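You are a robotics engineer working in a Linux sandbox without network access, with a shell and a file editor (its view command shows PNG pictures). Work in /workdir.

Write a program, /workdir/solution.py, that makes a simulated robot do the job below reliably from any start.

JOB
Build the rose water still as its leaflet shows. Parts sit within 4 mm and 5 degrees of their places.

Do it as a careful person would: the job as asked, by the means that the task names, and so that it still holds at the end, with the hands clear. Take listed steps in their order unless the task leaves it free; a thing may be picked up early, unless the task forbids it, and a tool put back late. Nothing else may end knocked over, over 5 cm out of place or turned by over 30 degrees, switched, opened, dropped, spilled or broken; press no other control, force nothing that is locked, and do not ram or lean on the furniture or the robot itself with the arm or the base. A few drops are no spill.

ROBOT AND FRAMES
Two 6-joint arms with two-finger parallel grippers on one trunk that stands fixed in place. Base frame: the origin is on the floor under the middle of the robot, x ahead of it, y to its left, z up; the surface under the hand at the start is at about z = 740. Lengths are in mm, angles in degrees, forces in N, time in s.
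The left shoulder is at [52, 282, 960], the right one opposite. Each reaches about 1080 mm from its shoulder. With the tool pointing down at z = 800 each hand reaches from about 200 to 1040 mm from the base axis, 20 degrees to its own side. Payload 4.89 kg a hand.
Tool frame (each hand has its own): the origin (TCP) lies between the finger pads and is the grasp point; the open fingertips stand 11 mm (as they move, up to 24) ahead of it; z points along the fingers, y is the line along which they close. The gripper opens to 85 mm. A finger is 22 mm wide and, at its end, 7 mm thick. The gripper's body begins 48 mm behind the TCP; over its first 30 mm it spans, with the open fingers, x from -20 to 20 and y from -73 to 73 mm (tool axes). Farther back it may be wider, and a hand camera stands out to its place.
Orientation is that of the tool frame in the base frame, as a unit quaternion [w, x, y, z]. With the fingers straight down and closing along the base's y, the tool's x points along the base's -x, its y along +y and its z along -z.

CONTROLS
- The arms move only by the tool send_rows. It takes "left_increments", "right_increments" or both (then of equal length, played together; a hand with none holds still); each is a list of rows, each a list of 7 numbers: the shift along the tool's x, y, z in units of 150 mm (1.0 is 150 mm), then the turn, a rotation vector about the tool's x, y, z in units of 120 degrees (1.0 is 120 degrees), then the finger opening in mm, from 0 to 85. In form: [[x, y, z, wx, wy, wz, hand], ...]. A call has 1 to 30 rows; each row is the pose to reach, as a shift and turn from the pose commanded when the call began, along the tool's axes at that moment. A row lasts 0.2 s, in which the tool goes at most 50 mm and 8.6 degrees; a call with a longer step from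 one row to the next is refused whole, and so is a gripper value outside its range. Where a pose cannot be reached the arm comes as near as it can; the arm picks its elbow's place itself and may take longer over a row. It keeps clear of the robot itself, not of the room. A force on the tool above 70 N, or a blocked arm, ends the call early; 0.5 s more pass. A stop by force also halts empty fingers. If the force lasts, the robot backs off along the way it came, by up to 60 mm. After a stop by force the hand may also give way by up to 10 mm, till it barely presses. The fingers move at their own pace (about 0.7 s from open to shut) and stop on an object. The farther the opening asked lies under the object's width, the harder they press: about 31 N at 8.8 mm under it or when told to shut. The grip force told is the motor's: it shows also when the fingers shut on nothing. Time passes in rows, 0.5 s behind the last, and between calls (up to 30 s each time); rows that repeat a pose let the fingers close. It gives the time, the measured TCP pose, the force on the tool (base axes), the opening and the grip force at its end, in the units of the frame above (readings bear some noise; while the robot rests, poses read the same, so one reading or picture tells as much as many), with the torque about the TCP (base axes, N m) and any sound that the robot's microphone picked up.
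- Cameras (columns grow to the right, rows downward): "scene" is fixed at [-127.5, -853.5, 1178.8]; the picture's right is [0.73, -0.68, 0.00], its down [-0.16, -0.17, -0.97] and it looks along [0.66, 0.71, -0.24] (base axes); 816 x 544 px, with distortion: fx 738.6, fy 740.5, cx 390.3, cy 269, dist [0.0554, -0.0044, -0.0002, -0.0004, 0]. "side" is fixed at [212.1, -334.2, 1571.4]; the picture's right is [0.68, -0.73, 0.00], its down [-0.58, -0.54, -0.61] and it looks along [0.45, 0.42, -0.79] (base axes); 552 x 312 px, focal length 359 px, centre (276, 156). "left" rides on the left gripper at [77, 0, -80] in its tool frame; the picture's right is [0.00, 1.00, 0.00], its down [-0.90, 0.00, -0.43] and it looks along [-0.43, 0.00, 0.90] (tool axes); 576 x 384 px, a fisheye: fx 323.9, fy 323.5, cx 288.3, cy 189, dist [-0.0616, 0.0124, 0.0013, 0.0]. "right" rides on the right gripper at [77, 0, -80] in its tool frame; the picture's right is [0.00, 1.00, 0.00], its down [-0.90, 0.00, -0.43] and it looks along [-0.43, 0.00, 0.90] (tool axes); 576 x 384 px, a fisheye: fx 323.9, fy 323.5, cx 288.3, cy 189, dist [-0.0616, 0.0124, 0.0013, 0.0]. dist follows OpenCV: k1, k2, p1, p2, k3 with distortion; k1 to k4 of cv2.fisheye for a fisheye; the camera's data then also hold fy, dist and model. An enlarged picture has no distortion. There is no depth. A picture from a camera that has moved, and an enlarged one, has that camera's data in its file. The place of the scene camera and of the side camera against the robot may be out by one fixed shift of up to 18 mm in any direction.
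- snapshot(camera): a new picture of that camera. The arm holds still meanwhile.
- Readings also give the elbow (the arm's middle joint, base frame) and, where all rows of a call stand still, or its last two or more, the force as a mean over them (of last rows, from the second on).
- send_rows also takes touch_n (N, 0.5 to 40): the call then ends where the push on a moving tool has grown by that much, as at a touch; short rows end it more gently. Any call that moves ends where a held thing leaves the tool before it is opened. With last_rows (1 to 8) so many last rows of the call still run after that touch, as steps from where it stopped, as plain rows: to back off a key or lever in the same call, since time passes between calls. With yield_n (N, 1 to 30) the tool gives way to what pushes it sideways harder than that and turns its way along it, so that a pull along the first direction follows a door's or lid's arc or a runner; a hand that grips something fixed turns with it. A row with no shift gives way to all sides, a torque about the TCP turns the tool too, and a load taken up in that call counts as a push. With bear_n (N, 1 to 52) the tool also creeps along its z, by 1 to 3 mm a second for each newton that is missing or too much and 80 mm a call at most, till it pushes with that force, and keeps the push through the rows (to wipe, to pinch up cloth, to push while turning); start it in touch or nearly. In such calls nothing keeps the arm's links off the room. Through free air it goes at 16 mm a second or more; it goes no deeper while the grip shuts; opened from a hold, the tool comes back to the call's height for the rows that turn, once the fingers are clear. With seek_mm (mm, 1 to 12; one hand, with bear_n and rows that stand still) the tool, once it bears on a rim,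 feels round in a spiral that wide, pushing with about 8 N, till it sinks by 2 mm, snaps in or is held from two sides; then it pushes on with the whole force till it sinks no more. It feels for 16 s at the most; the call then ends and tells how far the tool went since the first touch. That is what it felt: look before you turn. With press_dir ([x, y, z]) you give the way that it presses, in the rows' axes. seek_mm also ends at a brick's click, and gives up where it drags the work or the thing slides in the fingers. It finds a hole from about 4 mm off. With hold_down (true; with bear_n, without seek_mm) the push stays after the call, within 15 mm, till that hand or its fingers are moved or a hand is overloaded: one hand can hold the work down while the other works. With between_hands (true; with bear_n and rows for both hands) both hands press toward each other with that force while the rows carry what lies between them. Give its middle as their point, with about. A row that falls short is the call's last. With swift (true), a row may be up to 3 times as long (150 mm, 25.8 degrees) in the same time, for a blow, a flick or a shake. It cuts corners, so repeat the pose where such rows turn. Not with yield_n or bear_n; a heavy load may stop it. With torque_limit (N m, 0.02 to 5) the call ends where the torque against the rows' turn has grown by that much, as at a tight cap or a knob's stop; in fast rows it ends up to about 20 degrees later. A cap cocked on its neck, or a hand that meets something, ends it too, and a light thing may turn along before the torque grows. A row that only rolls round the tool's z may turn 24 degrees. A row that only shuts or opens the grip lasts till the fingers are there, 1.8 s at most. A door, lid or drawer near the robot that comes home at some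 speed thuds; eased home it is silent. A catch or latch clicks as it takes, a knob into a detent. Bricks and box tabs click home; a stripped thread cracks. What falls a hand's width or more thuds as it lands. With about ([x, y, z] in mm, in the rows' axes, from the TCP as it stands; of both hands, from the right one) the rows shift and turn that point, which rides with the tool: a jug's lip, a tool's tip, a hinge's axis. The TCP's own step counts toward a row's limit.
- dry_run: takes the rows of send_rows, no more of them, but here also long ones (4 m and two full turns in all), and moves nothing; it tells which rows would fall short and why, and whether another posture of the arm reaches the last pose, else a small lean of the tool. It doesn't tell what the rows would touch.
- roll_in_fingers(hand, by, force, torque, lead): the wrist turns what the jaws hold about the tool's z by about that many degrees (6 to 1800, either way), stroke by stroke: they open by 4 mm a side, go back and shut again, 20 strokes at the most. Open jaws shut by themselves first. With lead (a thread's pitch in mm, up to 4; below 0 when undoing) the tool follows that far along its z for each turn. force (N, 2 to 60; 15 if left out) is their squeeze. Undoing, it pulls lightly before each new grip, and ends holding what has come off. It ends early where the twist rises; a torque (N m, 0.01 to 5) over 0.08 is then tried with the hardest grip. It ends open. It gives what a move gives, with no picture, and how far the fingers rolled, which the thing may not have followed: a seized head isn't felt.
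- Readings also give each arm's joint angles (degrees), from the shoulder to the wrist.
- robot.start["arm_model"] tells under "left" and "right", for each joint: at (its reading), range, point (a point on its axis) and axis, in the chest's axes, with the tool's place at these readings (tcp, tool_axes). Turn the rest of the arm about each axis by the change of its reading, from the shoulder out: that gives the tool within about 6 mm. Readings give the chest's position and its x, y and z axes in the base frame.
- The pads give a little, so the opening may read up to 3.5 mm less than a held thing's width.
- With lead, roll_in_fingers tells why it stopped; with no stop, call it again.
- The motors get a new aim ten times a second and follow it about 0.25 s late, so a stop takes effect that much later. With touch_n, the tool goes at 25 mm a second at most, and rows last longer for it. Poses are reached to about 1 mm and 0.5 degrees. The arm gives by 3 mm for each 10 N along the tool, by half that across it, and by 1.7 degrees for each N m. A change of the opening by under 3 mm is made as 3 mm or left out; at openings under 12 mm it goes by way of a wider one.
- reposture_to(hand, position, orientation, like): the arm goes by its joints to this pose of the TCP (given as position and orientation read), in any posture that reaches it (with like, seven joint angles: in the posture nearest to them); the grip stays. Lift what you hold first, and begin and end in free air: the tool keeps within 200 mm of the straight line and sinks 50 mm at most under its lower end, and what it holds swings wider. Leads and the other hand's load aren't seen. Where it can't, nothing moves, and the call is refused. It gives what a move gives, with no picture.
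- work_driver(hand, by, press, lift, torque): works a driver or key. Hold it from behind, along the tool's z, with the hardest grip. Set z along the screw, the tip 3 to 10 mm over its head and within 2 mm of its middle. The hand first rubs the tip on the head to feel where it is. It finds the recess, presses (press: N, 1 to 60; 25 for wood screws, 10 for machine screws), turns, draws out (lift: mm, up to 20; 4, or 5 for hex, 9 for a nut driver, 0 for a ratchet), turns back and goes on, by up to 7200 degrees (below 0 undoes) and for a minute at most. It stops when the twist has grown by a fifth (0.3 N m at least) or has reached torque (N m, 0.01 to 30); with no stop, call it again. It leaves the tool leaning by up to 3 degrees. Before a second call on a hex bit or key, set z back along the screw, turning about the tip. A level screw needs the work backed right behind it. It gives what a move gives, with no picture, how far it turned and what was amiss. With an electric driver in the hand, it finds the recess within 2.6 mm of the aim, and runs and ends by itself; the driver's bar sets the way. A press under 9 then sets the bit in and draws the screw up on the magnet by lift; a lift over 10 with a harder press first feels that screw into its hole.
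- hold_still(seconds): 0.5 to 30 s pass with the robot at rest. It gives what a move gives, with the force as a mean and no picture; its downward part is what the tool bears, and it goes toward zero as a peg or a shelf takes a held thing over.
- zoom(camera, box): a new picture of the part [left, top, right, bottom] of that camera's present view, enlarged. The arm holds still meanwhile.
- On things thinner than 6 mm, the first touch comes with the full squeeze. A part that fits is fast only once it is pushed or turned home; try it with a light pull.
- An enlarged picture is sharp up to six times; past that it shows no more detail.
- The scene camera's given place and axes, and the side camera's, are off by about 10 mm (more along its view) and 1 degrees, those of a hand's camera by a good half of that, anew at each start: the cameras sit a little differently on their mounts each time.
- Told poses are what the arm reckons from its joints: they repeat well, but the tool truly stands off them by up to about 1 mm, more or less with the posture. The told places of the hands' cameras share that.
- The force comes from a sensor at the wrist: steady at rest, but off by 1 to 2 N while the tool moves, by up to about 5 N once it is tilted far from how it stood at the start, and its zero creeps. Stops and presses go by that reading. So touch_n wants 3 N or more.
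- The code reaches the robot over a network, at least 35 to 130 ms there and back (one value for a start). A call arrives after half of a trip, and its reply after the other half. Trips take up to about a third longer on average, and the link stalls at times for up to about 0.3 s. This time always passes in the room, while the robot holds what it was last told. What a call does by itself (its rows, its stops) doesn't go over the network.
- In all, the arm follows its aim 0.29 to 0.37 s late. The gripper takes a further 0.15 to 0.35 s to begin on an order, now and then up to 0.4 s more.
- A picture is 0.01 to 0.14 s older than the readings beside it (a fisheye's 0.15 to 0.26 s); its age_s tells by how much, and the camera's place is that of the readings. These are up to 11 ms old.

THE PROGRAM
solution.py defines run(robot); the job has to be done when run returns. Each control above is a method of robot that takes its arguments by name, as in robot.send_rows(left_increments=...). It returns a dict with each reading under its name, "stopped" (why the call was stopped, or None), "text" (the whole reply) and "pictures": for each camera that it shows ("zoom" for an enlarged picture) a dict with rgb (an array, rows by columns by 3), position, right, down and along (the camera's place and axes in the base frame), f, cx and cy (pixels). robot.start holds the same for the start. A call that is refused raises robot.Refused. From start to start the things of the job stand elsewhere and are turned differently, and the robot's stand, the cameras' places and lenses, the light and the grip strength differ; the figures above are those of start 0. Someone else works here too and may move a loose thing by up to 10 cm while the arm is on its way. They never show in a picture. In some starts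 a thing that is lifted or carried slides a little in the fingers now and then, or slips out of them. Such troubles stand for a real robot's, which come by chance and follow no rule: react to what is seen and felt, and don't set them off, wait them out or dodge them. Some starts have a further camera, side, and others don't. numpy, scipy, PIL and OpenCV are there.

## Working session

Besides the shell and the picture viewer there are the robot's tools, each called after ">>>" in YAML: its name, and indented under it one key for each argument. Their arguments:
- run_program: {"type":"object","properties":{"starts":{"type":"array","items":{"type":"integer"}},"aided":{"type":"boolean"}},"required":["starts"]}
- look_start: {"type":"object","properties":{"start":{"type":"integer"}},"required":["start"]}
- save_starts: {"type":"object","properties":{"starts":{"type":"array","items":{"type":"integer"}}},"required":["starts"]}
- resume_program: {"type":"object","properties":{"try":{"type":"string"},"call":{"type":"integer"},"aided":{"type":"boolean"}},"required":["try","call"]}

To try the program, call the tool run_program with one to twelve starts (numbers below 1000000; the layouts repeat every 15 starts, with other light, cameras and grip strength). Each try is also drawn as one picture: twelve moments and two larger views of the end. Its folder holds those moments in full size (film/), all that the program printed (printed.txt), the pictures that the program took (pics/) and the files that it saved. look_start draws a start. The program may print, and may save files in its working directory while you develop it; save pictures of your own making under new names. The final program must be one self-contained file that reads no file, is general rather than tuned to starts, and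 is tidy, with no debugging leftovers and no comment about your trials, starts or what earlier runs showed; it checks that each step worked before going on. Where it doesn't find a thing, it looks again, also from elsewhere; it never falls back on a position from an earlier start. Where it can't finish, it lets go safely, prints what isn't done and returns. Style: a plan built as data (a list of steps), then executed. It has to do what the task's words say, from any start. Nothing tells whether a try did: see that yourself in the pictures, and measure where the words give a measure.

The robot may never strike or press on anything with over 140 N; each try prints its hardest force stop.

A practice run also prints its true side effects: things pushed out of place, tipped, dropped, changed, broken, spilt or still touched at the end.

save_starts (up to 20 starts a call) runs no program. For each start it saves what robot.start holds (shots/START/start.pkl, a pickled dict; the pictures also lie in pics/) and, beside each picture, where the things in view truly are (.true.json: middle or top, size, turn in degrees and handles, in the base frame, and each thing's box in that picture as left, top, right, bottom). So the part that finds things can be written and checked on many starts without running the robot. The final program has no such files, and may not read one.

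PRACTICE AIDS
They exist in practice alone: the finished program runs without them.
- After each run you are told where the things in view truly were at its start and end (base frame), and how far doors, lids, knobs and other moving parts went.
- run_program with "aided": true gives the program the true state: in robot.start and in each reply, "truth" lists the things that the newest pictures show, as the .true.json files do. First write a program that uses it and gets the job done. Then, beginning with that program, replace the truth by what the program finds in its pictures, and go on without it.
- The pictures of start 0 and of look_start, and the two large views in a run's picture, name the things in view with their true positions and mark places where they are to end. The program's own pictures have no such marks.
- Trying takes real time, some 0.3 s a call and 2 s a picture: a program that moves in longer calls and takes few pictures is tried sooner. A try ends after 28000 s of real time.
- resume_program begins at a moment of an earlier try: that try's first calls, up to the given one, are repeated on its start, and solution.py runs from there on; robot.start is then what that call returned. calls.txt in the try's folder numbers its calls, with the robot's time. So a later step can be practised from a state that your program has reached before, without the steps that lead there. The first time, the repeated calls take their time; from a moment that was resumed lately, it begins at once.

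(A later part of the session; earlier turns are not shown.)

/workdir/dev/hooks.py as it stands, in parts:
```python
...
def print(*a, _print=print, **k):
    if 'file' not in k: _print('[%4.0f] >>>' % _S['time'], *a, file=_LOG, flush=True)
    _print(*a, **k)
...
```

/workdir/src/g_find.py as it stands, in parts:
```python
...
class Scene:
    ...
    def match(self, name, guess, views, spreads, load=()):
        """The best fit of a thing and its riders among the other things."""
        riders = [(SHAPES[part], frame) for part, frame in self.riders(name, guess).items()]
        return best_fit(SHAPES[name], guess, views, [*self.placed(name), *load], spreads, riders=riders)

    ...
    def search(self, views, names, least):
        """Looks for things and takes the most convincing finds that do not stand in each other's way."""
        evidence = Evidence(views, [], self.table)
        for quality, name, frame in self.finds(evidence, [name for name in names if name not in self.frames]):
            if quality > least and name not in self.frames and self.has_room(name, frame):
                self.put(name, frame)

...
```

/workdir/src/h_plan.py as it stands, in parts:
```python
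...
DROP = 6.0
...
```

>>> run_program:
  starts: [207,129,130,131,132,133,134,135,136,137]
  aided: true

```text
start 207: the program ran to its end; ended at 1465 s after 590 calls; force stops 0; side effects: none; picture: runs/024_start207/film.png
truly, at the start (base frame, mm): still base middle [849.0, 89.0, 798.0], turned -83.0 degrees; boiler middle [783.0, 372.0, 772.0], turned 14.0 degrees; column middle [678.0, 177.0, 764.0], turned -70.0 degrees; petal basket middle [544.0, 221.0, 765.0], turned 105.0 degrees; dome middle [686.0, 519.0, 769.0], turned 18.0 degrees; flask middle [572.0, -88.0, 767.0], turned -53.0 degrees; funnel middle [657.0, -32.0, 755.0], turned -57.0 degrees; cooler shelf middle [654.0, -225.0, 756.0], turned -93.0 degrees; cooler cup middle [962.0, -268.0, 768.0], turned -35.0 degrees; cooling coil middle [851.0, -114.0, 804.0], turned -81.0 degrees; thermometer middle [808.0, -280.0, 750.0], turned 118.0 degrees; swan neck middle [932.0, 401.0, 798.0], turned -92.0 degrees; shelf rest middle [654.0, -225.0, 746.0], turned -93.0 degrees; neck block middle [931.0, 386.0, 765.0], turned -92.0 degrees
truly, at the end (base frame, mm): still base middle [849.0, 89.0, 798.0], turned -83.0 degrees; boiler middle [842.0, 151.0, 800.0], turned -2.0 degrees; column middle [842.0, 151.0, 849.0], turned -70.0 degrees; petal basket middle [842.0, 150.0, 861.0], turned 89.0 degrees; dome middle [842.0, 151.0, 894.0], turned -12.0 degrees; flask middle [859.0, 22.0, 781.0], turned -37.0 degrees; funnel middle [859.0, 21.0, 812.0], turned -42.0 degrees; cooler shelf middle [858.0, 22.0, 844.0], turned -83.0 degrees; cooler cup middle [858.0, 22.0, 869.0], turned -125.0 degrees; cooling coil middle [941.0, 96.0, 760.0], turned -15.0 degrees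; thermometer middle [808.0, -280.0, 750.0], turned 118.0 degrees; swan neck middle [932.0, 401.0, 798.0], turned -92.0 degrees; tray middle [670.0, -685.0, 754.0], turned -90.0 degrees; end cap middle [690.0, 715.0, 747.0], turned -90.0 degrees
Setback: the cup slipped out of the fingers.
Setback: the cup slipped out of the fingers.
Setback: the coil slipped out of the fingers.
Setback: the coil cannot be reached.
Setback: the coil cannot be reached.
Setback: the coil cannot be reached.
Setback: the coil cannot be reached.
Setback: the coil cannot be reached.
Setback: the coil cannot be reached.
Setback: the coil cannot be reached.
Setback: the coil cannot be reached.
Setback: the coil cannot be reached.
Setback: the coil cannot be reached.
Setback: the coil cannot be reached.
Cannot go on: the coil could not be fitted.
Not fitted: coil, neck, thermometer.

start 129: the program ran to its end; ended at 1323 s after 564 calls; force stops 0; side effects: none; picture: runs/024_start129/film.png
truly, at the start (base frame, mm): still base middle [704.0, 199.0, 798.0], turned -179.0 degrees; boiler middle [662.0, 378.0, 772.0], turned 3.0 degrees; column middle [1017.0, 389.0, 764.0], turned 115.0 degrees; petal basket middle [626.0, 547.0, 765.0], turned -100.0 degrees; dome middle [760.0, 341.0, 769.0], turned -99.0 degrees; flask middle [844.0, 39.0, 767.0], turned -162.0 degrees; funnel middle [739.0, 49.0, 755.0], turned 165.0 degrees; cooler shelf middle [794.0, -242.0, 756.0], turned -98.0 degrees; cooler cup middle [617.0, -14.0, 768.0], turned -4.0 degrees; cooling coil middle [809.0, -58.0, 804.0], turned -82.0 degrees; thermometer middle [572.0, -162.0, 750.0], turned -125.0 degrees; swan neck middle [865.0, 420.0, 798.0], turned -90.0 degrees; coil block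 middle [813.0, -85.0, 761.0], turned -82.0 degrees; shelf rest middle [794.0, -242.0, 746.0], turned -98.0 degrees; drive gear middle [715.0, 695.0, 774.0], turned -90.0 degrees; end cap middle [640.0, 765.0, 747.0], turned -90.0 degrees
truly, at the end (base frame, mm): still base middle [704.0, 199.0, 798.0], turned -179.0 degrees; boiler middle [767.0, 200.0, 800.0], turned -13.0 degrees; column middle [767.0, 200.0, 849.0], turned 115.0 degrees; petal basket middle [767.0, 200.0, 861.0], turned -145.0 degrees; dome middle [767.0, 200.0, 894.0], turned -100.0 degrees; flask middle [637.0, 196.0, 781.0], turned 153.0 degrees; funnel middle [636.0, 196.0, 812.0], turned 30.0 degrees; cooler shelf middle [636.0, 197.0, 844.0], turned 1.0 degrees; cooler cup middle [637.0, 198.0, 869.0], turned 10.0 degrees; cooling coil middle [637.0, 198.0, 873.0], turned 159.0 degrees; thermometer middle [769.0, 200.0, 950.0], turned -62.0 degrees; swan neck middle [703.0, 199.0, 931.0], turned -179.0 degrees; tray middle [620.0, -635.0, 754.0], turned -90.0 degrees; end cap middle [640.0, 765.0, 747.0], turned -90.0 degrees; drive gear middle [715.0, 695.0, 774.0], turned -90.0 degrees; bush middle [640.0, 820.0, 744.0], turned -90.0 degrees
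Setback: the funnel slipped out of the fingers.
Setback: the coil slipped out of the fingers.
Setback: the neck slipped out of the fingers.
Setback: the thermometer slipped out of the fingers.
The still is built.

start 130: the program ran to its end; ended at 1085 s after 454 calls; force stops 0; side effects: none; picture: runs/024_start130/film.png
truly, at the start (base frame, mm): still base middle [770.0, -30.0, 798.0], turned -177.0 degrees; boiler middle [787.0, 135.0, 772.0], turned 90.0 degrees; column middle [605.0, 257.0, 764.0], turned 31.0 degrees; petal basket middle [716.0, 244.0, 765.0], turned -80.0 degrees; dome middle [782.0, 393.0, 769.0], turned 74.0 degrees; flask middle [1000.0, 142.0, 767.0], turned 57.0 degrees; funnel middle [960.0, -407.0, 755.0], turned 144.0 degrees; cooler shelf middle [661.0, -288.0, 756.0], turned -117.0 degrees; cooler cup middle [772.0, -169.0, 768.0], turned 165.0 degrees; cooling coil middle [1037.0, -198.0, 804.0], turned -107.0 degrees; thermometer middle [916.0, -303.0, 750.0], turned -15.0 degrees; swan neck middle [935.0, 321.0, 798.0], turned -82.0 degrees; shelf rest middle [661.0, -288.0, 746.0], turned -117.0 degrees
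truly, at the end (base frame, mm): still base middle [770.0, -30.0, 798.0], turned -177.0 degrees; boiler middle [832.0, -27.0, 800.0], turned 91.0 degrees; column middle [833.0, -27.0, 849.0], turned 15.0 degrees; petal basket middle [833.0, -28.0, 861.0], turned -95.0 degrees; dome middle [833.0, -27.0, 894.0], turned 44.0 degrees; flask middle [703.0, -34.0, 781.0], turned -153.0 degrees; funnel middle [702.0, -34.0, 812.0], turned -142.0 degrees; cooler shelf middle [702.0, -34.0, 844.0], turned 3.0 degrees; cooler cup middle [702.0, -34.0, 869.0], turned 165.0 degrees; cooling coil middle [703.0, -35.0, 873.0], turned -96.0 degrees; thermometer middle [833.0, -26.0, 950.0], turned -117.0 degrees; swan neck middle [768.0, -30.0, 931.0], turned -176.0 degrees
Setback: the still was not where it had been seen.
Setback: the coil slipped out of the fingers.
Setback: the thermometer slipped out of the fingers.
The still is built.

start 131: the program ran to its end; ended at 4659 s after 1975 calls; force stops 0; side effects: none; picture: runs/024_start131/film.png
truly, at the start (base frame, mm): still base middle [849.0, 92.0, 798.0], turned -89.0 degrees; boiler middle [695.0, 73.0, 772.0], turned 75.0 degrees; column middle [734.0, 328.0, 764.0], turned -70.0 degrees; petal basket middle [652.0, 272.0, 765.0], turned 83.0 degrees; dome middle [810.0, 448.0, 769.0], turned 172.0 degrees; flask middle [756.0, -123.0, 767.0], turned -108.0 degrees; funnel middle [689.0, -198.0, 755.0], turned -178.0 degrees; cooler shelf middle [791.0, -258.0, 756.0], turned -95.0 degrees; cooler cup middle [638.0, -45.0, 768.0], turned -68.0 degrees; cooling coil middle [917.0, -92.0, 804.0], turned -88.0 degrees; thermometer middle [946.0, -232.0, 750.0], turned -106.0 degrees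; swan neck middle [907.0, 355.0, 798.0], turned -95.0 degrees; neck block middle [906.0, 340.0, 765.0], turned -95.0 degrees; shelf rest middle [791.0, -258.0, 746.0], turned -95.0 degrees; drive gear middle [815.0, 645.0, 774.0], turned -90.0 degrees; coil block middle [918.0, -120.0, 761.0], turned -88.0 degrees
truly, at the end (base frame, mm): still base middle [849.0, 92.0, 798.0], turned -89.0 degrees; boiler middle [850.0, 153.0, 800.0], turned 75.0 degrees; column middle [850.0, 153.0, 849.0], turned -85.0 degrees; petal basket middle [850.0, 153.0, 861.0], turned 67.0 degrees; dome middle [850.0, 153.0, 894.0], turned 142.0 degrees; flask middle [851.0, 23.0, 781.0], turned -94.0 degrees; funnel middle [851.0, 23.0, 812.0], turned -178.0 degrees; cooler shelf middle [850.0, 24.0, 844.0], turned -89.0 degrees; cooler cup middle [849.0, 24.0, 869.0], turned -65.0 degrees; cooling coil middle [850.0, 23.0, 889.0], turned -70.0 degrees; thermometer middle [946.0, -232.0, 750.0], turned -106.0 degrees; swan neck middle [907.0, 355.0, 798.0], turned -95.0 degrees; tray middle [720.0, -685.0, 754.0], turned -90.0 degrees
Setback: the coil slipped out of the fingers.
Setback: the coil is nowhere to be seen.
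Setback: the coil is nowhere to be seen.
Setback: the coil is nowhere to be seen.
Setback: the coil is nowhere to be seen.
Setback: the coil is nowhere to be seen.
Setback: the coil is nowhere to be seen.
Setback: the coil is nowhere to be seen.
Setback: the coil is nowhere to be seen.
Setback: the coil is nowhere to be seen.
Setback: the coil is nowhere to be seen.
Setback: the coil is nowhere to be seen.
Cannot go on: the coil could not be fitted.
Not fitted: coil, neck, thermometer.

start 132: the program ran to its end; ended at 3978 s after 1794 calls; force stops 0; side effects: none; picture: runs/024_start132/film.png
truly, at the start (base frame, mm): still base middle [849.0, 89.0, 798.0], turned -83.0 degrees; boiler middle [783.0, 372.0, 772.0], turned 14.0 degrees; column middle [678.0, 177.0, 764.0], turned -70.0 degrees; petal basket middle [544.0, 221.0, 765.0], turned 105.0 degrees; dome middle [686.0, 519.0, 769.0], turned 18.0 degrees; flask middle [572.0, -88.0, 767.0], turned -53.0 degrees; funnel middle [657.0, -32.0, 755.0], turned -57.0 degrees; cooler shelf middle [654.0, -225.0, 756.0], turned -93.0 degrees; cooler cup middle [962.0, -268.0, 768.0], turned -35.0 degrees; cooling coil middle [851.0, -114.0, 804.0], turned -81.0 degrees; thermometer middle [808.0, -280.0, 750.0], turned 118.0 degrees; swan neck middle [932.0, 401.0, 798.0], turned -92.0 degrees; shelf rest middle [654.0, -225.0, 746.0], turned -93.0 degrees; neck block middle [931.0, 386.0, 765.0], turned -92.0 degrees; coil block middle [855.0, -142.0, 761.0], turned -81.0 degrees; drive gear middle [765.0, 645.0, 774.0], turned -90.0 degrees
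truly, at the end (base frame, mm): still base middle [849.0, 89.0, 798.0], turned -83.0 degrees; boiler middle [842.0, 151.0, 800.0], turned 61.0 degrees; column middle [842.0, 151.0, 849.0], turned -69.0 degrees; petal basket middle [843.0, 151.0, 861.0], turned 105.0 degrees; dome middle [843.0, 151.0, 894.0], turned -12.0 degrees; flask middle [858.0, 22.0, 781.0], turned -36.0 degrees; funnel middle [858.0, 21.0, 812.0], turned -42.0 degrees; cooler shelf middle [858.0, 22.0, 844.0], turned -83.0 degrees; cooler cup middle [865.0, 24.0, 875.0], turned -54.0 degrees; cooling coil middle [851.0, -114.0, 804.0], turned -81.0 degrees; thermometer middle [808.0, -280.0, 750.0], turned 118.0 degrees; swan neck middle [932.0, 401.0, 798.0], turned -92.0 degrees; tray middle [670.0, -685.0, 754.0], turned -90.0 degrees; end cap middle [690.0, 715.0, 747.0], turned -90.0 degrees; bush middle [690.0, 770.0, 744.0], turned -90.0 degrees
Setback: the boiler slipped out of the fingers.
Setback: the basket slipped out of the fingers.
Setback: the cup slipped out of the fingers.
Setback: the cup is nowhere to be seen.
Setback: the shelf is not in its place.
Setback: the funnel is not in its place.
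Setback: the funnel is nowhere to be seen.
Setback: the funnel is nowhere to be seen.
Setback: the funnel is nowhere to be seen.
Setback: the funnel is nowhere to be seen.
Setback: the funnel is nowhere to be seen.
Setback: the funnel is nowhere to be seen.
Setback: the funnel is nowhere to be seen.
Setback: the funnel is nowhere to be seen.
Setback: the funnel is nowhere to be seen.
Setback: the funnel is nowhere to be seen.
Setback: the funnel is nowhere to be seen.
Cannot go on: the funnel could not be fitted.
Not fitted: funnel, shelf, cup, coil, neck, thermometer.

start 133: the program ran to its end; ended at 4631 s after 1991 calls; force stops 0; side effects: none; picture: runs/024_start133/film.png
truly, at the start (base frame, mm): still base middle [755.0, 93.0, 798.0], turned -90.0 degrees; boiler middle [588.0, 490.0, 772.0], turned -84.0 degrees; column middle [531.0, 188.0, 764.0], turned -13.0 degrees; petal basket middle [635.0, 324.0, 765.0], turned -64.0 degrees; dome middle [867.0, 217.0, 769.0], turned 179.0 degrees; flask middle [637.0, -59.0, 767.0], turned 75.0 degrees; funnel middle [563.0, -102.0, 755.0], turned -172.0 degrees; cooler shelf middle [590.0, -251.0, 756.0], turned -97.0 degrees; cooler cup middle [740.0, -327.0, 768.0], turned -147.0 degrees; cooling coil middle [830.0, -145.0, 804.0], turned -101.0 degrees; thermometer middle [564.0, -35.0, 750.0], turned -136.0 degrees; swan neck middle [791.0, 394.0, 798.0], turned -61.0 degrees; shelf rest middle [590.0, -251.0, 746.0], turned -97.0 degrees; neck block middle [798.0, 381.0, 765.0], turned -61.0 degrees; coil block middle [825.0, -173.0, 761.0], turned -101.0 degrees
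truly, at the end (base frame, mm): still base middle [755.0, 93.0, 798.0], turned -90.0 degrees; boiler middle [756.0, 155.0, 800.0], turned -114.0 degrees; column middle [756.0, 155.0, 849.0], turned -13.0 degrees; petal basket middle [756.0, 156.0, 861.0], turned -80.0 degrees; dome middle [757.0, 156.0, 894.0], turned 164.0 degrees; flask middle [756.0, 26.0, 781.0], turned 75.0 degrees; funnel middle [757.0, 25.0, 812.0], turned -157.0 degrees; cooler shelf middle [756.0, 25.0, 844.0], turned -90.0 degrees; cooler cup middle [756.0, 26.0, 869.0], turned -117.0 degrees; cooling coil middle [757.0, 28.0, 905.0], turned -28.0 degrees; thermometer middle [564.0, -35.0, 750.0], turned -136.0 degrees; swan neck middle [791.0, 394.0, 798.0], turned -61.0 degrees; tray middle [620.0, -685.0, 754.0], turned -90.0 degrees; end cap middle [640.0, 715.0, 747.0], turned -90.0 degrees; bush middle [640.0, 770.0, 744.0], turned -90.0 degrees; drive gear middle [715.0, 645.0, 774.0], turned -90.0 degrees
Setback: the still was not where it had been seen.
Setback: the coil slipped out of the fingers.
Setback: the coil is nowhere to be seen.
Setback: the coil is nowhere to be seen.
Setback: the coil is nowhere to be seen.
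Setback: the coil is nowhere to be seen.
Setback: the coil is nowhere to be seen.
Setback: the coil is nowhere to be seen.
Setback: the coil is nowhere to be seen.
Setback: the coil is nowhere to be seen.
Setback: the coil is nowhere to be seen.
Setback: the coil is nowhere to be seen.
Setback: the coil is nowhere to be seen.
Cannot go on: the coil could not be fitted.
Not fitted: coil, neck, thermometer.

start 134: the program ran to its end; ended at 1692 s after 730 calls; force stops 0; side effects: none; picture: runs/024_start134/film.png
truly, at the start (base frame, mm): still base middle [878.0, -5.0, 798.0], turned 68.0 degrees; boiler middle [743.0, 215.0, 772.0], turned -112.0 degrees; column middle [614.0, 257.0, 764.0], turned 35.0 degrees; petal basket middle [860.0, 321.0, 765.0], turned 75.0 degrees; dome middle [710.0, 107.0, 769.0], turned 89.0 degrees; flask middle [617.0, -25.0, 767.0], turned 88.0 degrees; funnel middle [796.0, -198.0, 755.0], turned 64.0 degrees; cooler shelf middle [792.0, -341.0, 756.0], turned -86.0 degrees; cooler cup middle [1009.0, -326.0, 768.0], turned 102.0 degrees; cooling coil middle [899.0, -193.0, 804.0], turned -82.0 degrees; thermometer middle [644.0, -177.0, 750.0], turned 26.0 degrees; swan neck middle [979.0, 305.0, 798.0], turned -86.0 degrees; shelf rest middle [792.0, -341.0, 746.0], turned -86.0 degrees; coil block middle [903.0, -221.0, 761.0], turned -82.0 degrees
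truly, at the end (base frame, mm): still base middle [878.0, -5.0, 798.0], turned 68.0 degrees; boiler middle [856.0, -63.0, 800.0], turned -142.0 degrees; column middle [856.0, -63.0, 849.0], turned -10.0 degrees; petal basket middle [856.0, -63.0, 861.0], turned 46.0 degrees; dome middle [857.0, -63.0, 894.0], turned 75.0 degrees; flask middle [904.0, 58.0, 781.0], turned 103.0 degrees; funnel middle [904.0, 58.0, 812.0], turned 79.0 degrees; cooler shelf middle [903.0, 59.0, 844.0], turned 69.0 degrees; cooler cup middle [903.0, 59.0, 869.0], turned 117.0 degrees; cooling coil middle [904.0, 60.0, 873.0], turned 63.0 degrees; thermometer middle [858.0, -63.0, 950.0], turned 94.0 degrees; swan neck middle [880.0, -2.0, 931.0], turned 69.0 degrees
Setback: the column is not where it was seen.
Setback: the coil slipped out of the fingers.
Setback: the thermometer slipped out of the fingers.
The still is built.

start 135: the program ran to its end; ended at 5467 s after 2141 calls; force stops 0; side effects: st gauge on the floor; picture: runs/024_start135/film.png
truly, at the start (base frame, mm): still base middle [747.0, 101.0, 798.0], turned -78.0 degrees; boiler middle [559.0, 336.0, 772.0], turned -79.0 degrees; column middle [688.0, 404.0, 764.0], turned -94.0 degrees; petal basket middle [564.0, 151.0, 765.0], turned 56.0 degrees; dome middle [677.0, 301.0, 769.0], turned -76.0 degrees; flask middle [903.0, 134.0, 767.0], turned -128.0 degrees; funnel middle [629.0, -248.0, 755.0], turned 135.0 degrees; cooler shelf middle [629.0, -132.0, 756.0], turned -107.0 degrees; cooler cup middle [542.0, -21.0, 768.0], turned -58.0 degrees; cooling coil middle [889.0, -134.0, 804.0], turned -94.0 degrees; thermometer middle [822.0, -114.0, 750.0], turned -5.0 degrees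; swan neck middle [862.0, 370.0, 798.0], turned -105.0 degrees; shelf rest middle [629.0, -132.0, 746.0], turned -107.0 degrees; coil block middle [887.0, -162.0, 761.0], turned -94.0 degrees; neck block middle [858.0, 356.0, 765.0], turned -105.0 degrees
truly, at the end (base frame, mm): 
Setback: the coil slipped out of the fingers.
Setback: the thermometer slipped out of the fingers.
Setback: the thermometer is not where it was seen.
Setback: the thermometer is nowhere to be seen.
Setback: the thermometer cannot be reached.
Setback: the thermometer is nowhere to be seen.
Setback: the thermometer is nowhere to be seen.
Setback: the thermometer is nowhere to be seen.
Setback: the thermometer is nowhere to be seen.
Setback: the thermometer is nowhere to be seen.
Setback: the thermometer is nowhere to be seen.
Setback: the thermometer is nowhere to be seen.
Setback: the thermometer is nowhere to be seen.
Cannot go on: the thermometer could not be fitted.
Not fitted: thermometer.

start 136: the program ran to its end; ended at 1354 s after 567 calls; force stops 0; side effects: none; picture: runs/024_start136/film.png
truly, at the start (base frame, mm): still base middle [619.0, -12.0, 798.0], turned -88.0 degrees; boiler middle [524.0, 226.0, 772.0], turned 16.0 degrees; column middle [388.0, 299.0, 764.0], turned -59.0 degrees; petal basket middle [909.0, 219.0, 765.0], turned 144.0 degrees; dome middle [691.0, 401.0, 769.0], turned 66.0 degrees; flask middle [418.0, 29.0, 767.0], turned -21.0 degrees; funnel middle [493.0, -87.0, 755.0], turned -71.0 degrees; cooler shelf middle [679.0, -386.0, 756.0], turned -120.0 degrees; cooler cup middle [415.0, -151.0, 768.0], turned -44.0 degrees; cooling coil middle [708.0, -227.0, 804.0], turned -57.0 degrees; thermometer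 middle [549.0, -377.0, 750.0], turned -167.0 degrees; swan neck middle [687.0, 259.0, 798.0], turned -87.0 degrees; neck block middle [687.0, 244.0, 765.0], turned -87.0 degrees; coil block middle [723.0, -250.0, 761.0], turned -57.0 degrees; shelf rest middle [679.0, -386.0, 746.0], turned -120.0 degrees
truly, at the end (base frame, mm): still base middle [619.0, -12.0, 798.0], turned -88.0 degrees; boiler middle [618.0, 50.0, 800.0], turned 1.0 degrees; column middle [617.0, 50.0, 849.0], turned -75.0 degrees; petal basket middle [617.0, 50.0, 861.0], turned 131.0 degrees; dome middle [617.0, 50.0, 894.0], turned 36.0 degrees; flask middle [622.0, -79.0, 781.0], turned -51.0 degrees; funnel middle [622.0, -79.0, 812.0], turned -86.0 degrees; cooler shelf middle [622.0, -79.0, 844.0], turned -88.0 degrees; cooler cup middle [622.0, -79.0, 869.0], turned 86.0 degrees; cooling coil middle [623.0, -79.0, 873.0], turned 13.0 degrees; thermometer middle [617.0, 51.0, 950.0], turned 135.0 degrees; swan neck middle [620.0, -14.0, 931.0], turned -88.0 degrees; end cap middle [490.0, 615.0, 747.0], turned -90.0 degrees; small gear middle [565.0, 625.0, 749.0], turned -90.0 degrees; small gear middle [565.0, 700.0, 749.0], turned -90.0 degrees; drive gear middle [565.0, 545.0, 774.0], turned -90.0 degrees
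Setback: the basket is not where it was seen.
Setback: the cup slipped out of the fingers.
Setback: the coil slipped out of the fingers.
The still is built.

start 137: the program ran to its end; ended at 1434 s after 616 calls; force stops 0; side effects: st coil was dropped, not set down; st cooler was dropped, not set down; st neck was dropped, not set down; picture: runs/024_start137/film.png
truly, at the start (base frame, mm): still base middle [616.0, -99.0, 798.0], turned 138.0 degrees; boiler middle [693.0, 176.0, 772.0], turned 42.0 degrees; column middle [736.0, 406.0, 764.0], turned -85.0 degrees; petal basket middle [635.0, 304.0, 765.0], turned 63.0 degrees; dome middle [732.0, 310.0, 769.0], turned -177.0 degrees; flask middle [525.0, 94.0, 767.0], turned 46.0 degrees; funnel middle [779.0, -308.0, 755.0], turned 13.0 degrees; cooler shelf middle [662.0, -319.0, 756.0], turned -64.0 degrees; cooler cup middle [908.0, -260.0, 768.0], turned 10.0 degrees; cooling coil middle [799.0, -120.0, 804.0], turned -65.0 degrees; thermometer middle [791.0, -369.0, 750.0], turned -5.0 degrees; swan neck middle [883.0, 285.0, 798.0], turned -100.0 degrees; shelf rest middle [662.0, -319.0, 746.0], turned -64.0 degrees; neck block middle [880.0, 270.0, 765.0], turned -100.0 degrees; coil block middle [811.0, -145.0, 761.0], turned -65.0 degrees
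truly, at the end (base frame, mm): still base middle [616.0, -99.0, 798.0], turned 138.0 degrees; boiler middle [663.0, -141.0, 800.0], turned 27.0 degrees; column middle [662.0, -141.0, 849.0], turned -131.0 degrees; petal basket middle [663.0, -141.0, 861.0], turned 33.0 degrees; dome middle [662.0, -141.0, 894.0], turned 153.0 degrees; flask middle [567.0, -53.0, 781.0], turned 46.0 degrees; funnel middle [567.0, -53.0, 812.0], turned 43.0 degrees; cooler shelf middle [566.0, -53.0, 844.0], turned -42.0 degrees; cooler cup middle [565.0, -53.0, 869.0], turned -79.0 degrees; cooling coil middle [565.0, -53.0, 873.0], turned -19.0 degrees; thermometer middle [661.0, -140.0, 950.0], turned -176.0 degrees; swan neck middle [613.0, -97.0, 931.0], turned 138.0 degrees; end cap middle [640.0, 665.0, 747.0], turned -90.0 degrees; tray middle [620.0, -735.0, 754.0], turned -90.0 degrees; bush middle [640.0, 720.0, 744.0], turned -90.0 degrees; drive gear middle [715.0, 595.0, 774.0], turned -90.0 degrees
Setback: the cup slipped out of the fingers.
Setback: the coil slipped out of the fingers.
Setback: the neck slipped out of the fingers.
Setback: the hand met something by the neck.
Setback: the hand met something by the neck.
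Setback: the hand met something by the neck.
Setback: the hand met something by the neck.
Setback: the thermometer slipped out of the fingers.
The still is built.
```

```bash
cd /workdir; for s in 131 133 132; do echo == $s; awk '/FORCED DROP (coil|cup)/{f=1} f' runs/024_start$s/log.txt | python3 -c "
import sys,re,itertools
out=[];grp=[]
def flush():
    global grp
    if grp: out.append('%d fits, best: '%len(grp)+max(grp)[1]); grp=[]
last=None
for l in sys.stdin:
    l=l.rstrip(); m=re.match(r'\[\s*(\d+)\]\s+fit\d+ (inspect|climb)\s+\w+\s+sup (\S+)',l)
    if m:
        if m[1]!=last: flush()
        last=m[1]; grp.append((max(float(x.strip('*')) for x in m[3].split('/')),re.sub(' +',' ',l)))
    else: flush(); out.append(re.sub(' +',' ',l))
flush(); print('\n'.join(o[:190] for o in out[:int('$s'=='132')*26+9]))"; done; grep -E 'FALSE BASE' -A8 runs/024_start13[03]/log.txt | grep -v inspect | cut -c1-200; grep -E 'LOCATED base|WAY OUT' runs/024_start*/log.txt
```

```text
== 131
[ 530] FORCED DROP coil [867.1 7.1 930.2] tilt 14
[ 532] >>> Setback: the coil slipped out of the fingers.
[ 532] LOCATE coil call 227
[ 554] fit076 <genexpr> coil sup 0.07*/0.06 n222 d[ 0.7 0.4 -0.2] a0.4 err [ 8. -0.8 81.9] tilt 14
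[ 554] fit077 <genexpr> coil sup 0.08*/0.08 n222 d[ 2.3 0.2 -0.8] a2.1 err [10.3 -0.6 81.1] tilt 15
[ 574] finds078 coil 5 views 0.02@894,-149/90 0.02@891,-86/90 truth [850.0, 23.0, 889.0] 28
[ 603] finds079 coil 11 views 0.32@816,-585/97 0.31@823,-581/115 0.31@814,-569/108 0.30@815,-572/105 0.29@814,-548/107 truth [850.0, 23.0, 889.0] 28
[ 623] fit080 <genexpr> coil sup 0.11*/0.10 n196 d[-0.9 4.1 0.1] a1.0 err [ -34.6 -604.4 -132.2] tilt 98
[ 623] fit081 <genexpr> coil sup 0.04*/0.05 n206 d[ 1.8 -4.3 -0.5] a2.2 err [ -24.3 -609.1 -130.4] tilt 115
== 133
[ 616] FORCED DROP coil [798.1 48.4 968.2] tilt 37
[ 619] >>> Setback: the coil slipped out of the fingers.
[ 619] LOCATE coil call 258
[ 640] fit088 <genexpr> coil sup 0.11*/0.14 n222 d[-6.2 -1.6 0.2] a0.6 err [19.9 -8.1 96.8] tilt 37
[ 640] fit089 <genexpr> coil sup 0.14*/0.09 n222 d[-2. -4.4 5.6] a2.4 err [ 17.8 -12.5 102.4] tilt 35
[ 640] fit090 <genexpr> coil sup 0.14*/0.13 n216 d[ 0.4 -2.5 -1.3] a1.0 err [ 18.2 -15. 101.1] tilt 35
[ 662] finds091 coil 5 views 0.05@810,-146/74 0.03@800,-176/89 0.03@736,-49/35 0.03@728,-73/25 0.02@861,-138/0 truth [757.0, 28.0, 905.0] 82
[ 684] finds092 coil 11 views 0.31@522,-580/121 0.30@523,-574/110 0.27@530,-539/135 0.23@514,-618/90 0.23@500,-628/90 truth [757.0, 28.0, 905.0] 82
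[ 702] fit093 <genexpr> coil sup 0.06/0.09* n195 d[ 0.1 -4.4 0.4] a13.1 err [-234.7 -613. -128.2] tilt 121
== 132
[ 588] FORCED DROP cup [835.9 16.2 901.9] tilt 18
[ 590] >>> Setback: the cup slipped out of the fingers.
[ 590] LOCATE cup call 261
[ 612] fit106 <genexpr> cup sup 0.05*/0.06 n353 d[ 3.5 -2.5 1.1] a0.4 err [-44.1 -25.5 55.2] tilt 18
[ 612] fit107 <genexpr> cup sup 0.08*/0.06 n350 d[-0.7 0.4 0.9] a7.9 err [-44.8 -25.1 56.1] tilt 10
[ 612] fit108 <genexpr> cup sup 0.08*/0.09 n350 d[-0.3 1.8 1.8] a1.2 err [-45.1 -23.3 57.8] tilt 9
[ 623] fit109 <genexpr> cup sup 0.08*/0.11 n346 d[-3.9 -2.3 0.8] a0.0 err [-11.2 -7.2 -5.4] tilt 0
[ 623] fit110 <genexpr> cup sup 0.12*/0.15 n292 d[ 5.9 2.2 -6.4] a4.9 err [ -5.4 -5. -11.9] tilt 5
[ 623] fit111 <genexpr> cup sup 0.14*/0.16 n291 d[ 0.6 0.2 -0.4] a3.3 err [ -4.8 -4.8 -12.2] tilt 5
[ 648] finds112 cup 5 views 0.07@904,-122/79 0.06@901,-66/152 0.06@908,-107/86 0.05@896,-122/66 0.04@894,-126/92 truth [866.0, 27.0, 875.0] 71
[ 672] fit113 <genexpr> cup sup 0.07*/0.07 n235 d[ 1.6 -1. -0.1] a0.6 err [ 37. -94.3 -46.3] tilt 153
[ 672] fit114 <genexpr> cup sup 0.07*/0.09 n348 d[-1.3 3.9 0.4] a0.0 err [ 33.8 -88.4 -107.1] tilt 0
[ 672] fit115 <genexpr> cup sup 0.07*/0.08 n289 d[-3.9 5.5 -0.1] a4.9 err [ 31.2 -89.1 -107.3] tilt 90
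[ 672] fit116 <genexpr> cup sup 0.03/0.10* n254 d[-14.6 9.8 0.9] a9.5 err [ 21.4 -84.8 -106.3] tilt 90
[ 672] fit117 <genexpr> cup sup 0.04*/0.07 n282 d[-3. 2. 0.] a0.2 err [ 33.7 -92.1 -107.1] tilt 90
[ 672] fit118 <genexpr> cup sup 0.02*/0.05 n296 d[-1.4 -0.5 0.2] a0.1 err [ 35.8 -94. -107. ] tilt 90
[ 672] fit119 <genexpr> cup sup 0.06*/0.08 n287 d[-8.2 0.5 0. ] a0.1 err [ 29.3 -92.2 -107.1] tilt 90
[ 672] fit120 <genexpr> cup sup 0.07/0.15* n186 d[-20. 2.6 -0. ] a2.7 err [ 17.5 -89.3 -107.1] tilt 90
[ 672] fit121 <genexpr> cup sup 0.03*/0.04 n222 d[ 0.4 -3.2 -0.4] a0.3 err [ 37.6 -94.3 -107.5] tilt 90
[ 672] fit122 <genexpr> cup sup 0.04*/0.04 n220 d[-8.2 -0.2 -0.1] a0.4 err [ 28.5 -90.6 -107.2] tilt 90
[ 672] fit123 <genexpr> cup sup 0.05*/0.05 n213 d[-8.3 -1.1 0.3] a0.7 err [ 27.7 -91.1 -106.8] tilt 90
[ 672] fit124 <genexpr> cup sup 0.08*/0.08 n235 d[-3.5 -1.8 -0.3] a2.1 err [ 31.7 -91.7 -107.4] tilt 90
[ 672] fit125 <genexpr> cup sup 0.09/0.12* n251 d[ 0.9 1.3 -0.5] a12.6 err [ 35.3 -88.8 -107.6] tilt 90
[ 672] fit126 <genexpr> cup sup 0.03*/0.05 n300 d[-0.7 -2.1 -0.5] a1.1 err [ 33. -92.6 -107.6] tilt 90
[ 672] fit127 <genexpr> cup sup 0.04*/0.04 n280 d[-2.1 -3.9 -0.1] a2.4 err [ 31. -95. -107.3] tilt 90
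[ 672] fit128 <genexpr> cup sup 0.05*/0.04 n267 d[-0.1 -0.2 0.6] a0.1 err [ 32.7 -92.1 -106.5] tilt 90
[ 672] fit129 <genexpr> cup sup 0.06/0.10* n304 d[-10.4 2.8 0.2] a2.9 err [ 22.4 -89.9 -106.9] tilt 90
[ 672] fit130 <genexpr> cup sup 0.04/0.09* n291 d[-11.4 0.5 -0.4] a7.2 err [ 21.7 -93. -107.5] tilt 90
[ 672] fit131 <genexpr> cup sup 0.05*/0.05 n334 d[-0.4 0.3 0.1] a1.5 err [ 33.2 -93.8 -107. ] tilt 90
[ 672] fit132 <genexpr> cup sup 0.07*/0.07 n331 d[-2.5 2.6 0. ] a0.9 err [ 31.8 -91.9 -107.1] tilt 90
[ 672] fit133 <genexpr> cup sup 0.07/0.10* n228 d[-12.3 2.2 -0.5] a0.0 err [ 22.9 -90.1 -108. ] tilt 180
[ 672] fit134 <genexpr> cup sup 0.16*/0.14 n186 d[ 0.9 -0.1 3.1] a2.0 err [ 18.4 -89.4 -104. ] tilt 88
[ 672] fit135 <genexpr> cup sup 0.15*/0.09 n258 d[-0.1 1.4 -2.1] a2.6 err [ 35.1 -87.4 -109.7] tilt 87
[ 672] fit136 <genexpr> cup sup 0.16*/0.18 n270 d[ 0.1 0.3 -0. ] a0.8 err [ 35.2 -87.1 -109.7] tilt 87
[ 672] fit137 <genexpr> cup sup 0.11*/0.11 n213 d[-1.5 1. 2.4] a6.2 err [ 21.4 -89. -105.6] tilt 174
runs/024_start130/log.txt:[ 412] FALSE BASE
runs/024_start130/log.txt-[ 421]    fit037 <genexpr>   dome   sup 0.70*/0.71/0.71/0.70 n135 d[ 0.5 -0.2  1.4] a0.1 err [ 0.3 -0.2 -0.6] tilt 0
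runs/024_start130/log.txt-[ 421]    fit038 <genexpr>   base   sup 0.07/0.13* n643 d[ 10.3 -10.1  -0.3] a6.2 err [-34.1  19.6  -0.2] tilt 0
runs/024_start130/log.txt-[ 421] LOCATE base call 174
runs/024_start130/log.txt-[ 459]    finds039 base 5 views 0.34@769,-30/0 0.07@767,-20/0 0.04@718,0/0 0.04@735,-4/0 0.04@718,-32/0 truth [770.0, -30.0, 798.0] 0
runs/024_start130/log.txt-[ 473]    fit040 <genexpr>   base   sup 0.51*/0.50 n2687 d[-0.1  0.2  0.7] a0.2 err [-0.4 -0.   0.8] tilt 0
runs/024_start130/log.txt-[ 473]    fit041 <genexpr>   base   sup 0.30/0.50* n2688 d[  2.6 -10.1   0.7] a14.6 err [-0.3 -0.1  0.8] tilt 0
runs/024_start130/log.txt-[ 473]    fit042 <genexpr>   base   sup 0.07*/0.07 n2759 d[-4.6  0.9  0.3] a1.7 err [1.3 0.9 0.4] tilt 0
runs/024_start130/log.txt-[ 473]    fit043 <genexpr>   base   sup 0.07*/0.07 n2817 d[-1.9 -5.2  0.3] a2.4 err [ 4.1 -4.8  0.4] tilt 0
--
runs/024_start133/log.txt:[ 466] FALSE BASE
runs/024_start133/log.txt-[ 474]    fit042 <genexpr>   cup    sup 0.82*/0.83/0.83/0.84 n166 d[-0.2 -0.3  0.7] a0.2 err [ 0.3  0.6 -0.8] tilt 1
runs/024_start133/log.txt-[ 474]    fit043 <genexpr>   base   sup 0.05*/0.07 n731 d[ 0.1 -0.3  0.2] a0.1 err [-44.   30.2   0.3] tilt 0
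runs/024_start133/log.txt-[ 474] LOCATE base call 208
runs/024_start133/log.txt-[ 512]    finds044 base 5 views 0.21@755,93/0 0.06@752,76/0 0.05@752,96/0 0.03@755,-22/0 0.03@706,73/0 truth [755.0, 93.0, 798.0] 0
runs/024_start133/log.txt-[ 526]    fit045 <genexpr>   base   sup 0.52*/0.52 n1918 d[ 0.5 -0.1  0.4] a0.0 err [1.2 0.6 0.6] tilt 0
runs/024_start133/log.txt-[ 526]    fit046 <genexpr>   base   sup 0.03*/0.05 n2273 d[ 1.3 -1.5  0.3] a1.9 err [5.2 2.3 0.4] tilt 0
runs/024_start133/log.txt-[ 526]    fit047 <genexpr>   base   sup 0.03*/0.05 n2224 d[-4.1  1.5 -0.1] a1.9 err [-0.3  5.8  0.1] tilt 0
runs/024_start133/log.txt-[ 526]    fit048 <genexpr>   base   sup 0.03*/0.04 n2306 d[ 2.6  2.5 -0.6] a1.1 err [ 6.2  7.4 -0.4] tilt 0
runs/024_start130/log.txt:[ 473]    LOCATED base err [-0.4 -0.   0.8] tilt 0 z 3 true tilt 0
runs/024_start133/log.txt:[ 526]    LOCATED base err [1.2 0.5 0.5] tilt 0 z 2 true tilt 0
runs/024_start134/log.txt:[ 874]    WAY OUT [ -7.5 -42.4  61.4]
runs/024_start137/log.txt:[ 780]    WAY OUT [33.  27.7 61.4]
runs/024_start207/log.txt:[ 669]    WAY OUT [  7.5 -42.4  61.4]
```

```bash
cd /workdir; python3 - <<'E'
import re,glob
for f in sorted(glob.glob('runs/0*_start*/log.txt')):
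    L=open(f).read().split('\n'); pick=None; forced=False; stage=''
    for i,l in enumerate(L):
        m=re.match(r'\[\s*(\d+)\] PICK (\w+)',l)
        if m: pick=m[2]; forced=False; stage='lift/carry'; t0=None
        if 'held width' in l or 'handed width' in l: t0=int(l[1:l.index(']')])
        if 'FORCED DROP' in l: forced=True
        if 'sight_load' in l: stage='at seat'
        if 'PUT DOWN' in l: stage='put down'
        if 'slipped out' in l and not forced:
            t=int(l[1:l.index(']')]); nxt=next((x for x in L[i:i+400] if 'truth [' in x or 'LOCATED' in x),'')
            tr=re.search(r'truth (\[.*\] \S+)',nxt)
            print(f.split('/')[1],pick,stage,'after',t-t0 if t0 else 'in lift',tr[1] if tr else re.sub(' +',' ',nxt)[-50:])
E
```

```text
012_start4 coil lift/carry after 4 
013_start28 boiler lift/carry after 3 
013_start28 column lift/carry after 2 
013_start32 column lift/carry after 2 
014_start18 flask lift/carry after 2 
014_start19 column lift/carry after 8 
015_start18 column lift/carry after 3 [841.0, 298.0, 769.0] 90
017_start2 column put down after 8 [495.0, 124.0, 764.0] 0
017_start4 boiler lift/carry after in lift [694.0, 271.0, 773.0] 0
019_start114 basket lift/carry after 2 [625.0, 545.0, 765.0] 90
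019_start115 dome lift/carry after 2 [820.0, 455.0, 764.0] 118
019_start115 cup lift/carry after 2 [771.0, -170.0, 768.0] 0
019_start116 boiler at seat after 9 boiler err [ 0.4 0.1 -0. ] tilt 0 z 29 true tilt 0
019_start119 cup lift/carry after 3 [1009.0, -327.0, 768.0] 0
019_start119 neck lift/carry after 7 [664.0, 31.0, 751.0] 101
021_start114 boiler lift/carry after 2 [661.0, 375.0, 773.0] 0
021_start123 column lift/carry after 3 [508.0, 367.0, 769.0] 90
021_start124 shelf lift/carry after 5 [628.0, 58.0, 755.0] 18
021_start125 flask lift/carry after in lift D flask err [ 0.2 0.2 -0.1] tilt 0 z 1 true tilt 0
021_start125 cup lift/carry after 2 [644.0, -438.0, 768.0] 0
023_start115 boiler lift/carry after 2 [789.0, 141.0, 773.0] 0
023_start207 flask lift/carry after 11  flask err [-0.2 0.2 -0. ] tilt 0 z 16 true tilt 0
023_start207 shelf lift/carry after 3 [656.0, -224.0, 756.0] 0
023_start207 coil put down after 25 [554.0, 99.0, 782.0] 180
023_start207 coil lift/carry after 2 
024_start132 basket lift/carry after in lift asket err [ 0.3 -0.2 -0.2] tilt 3 z -1 true tilt 0
024_start207 cup lift/carry after 2 [597.0, -130.0, 769.0] 90
```

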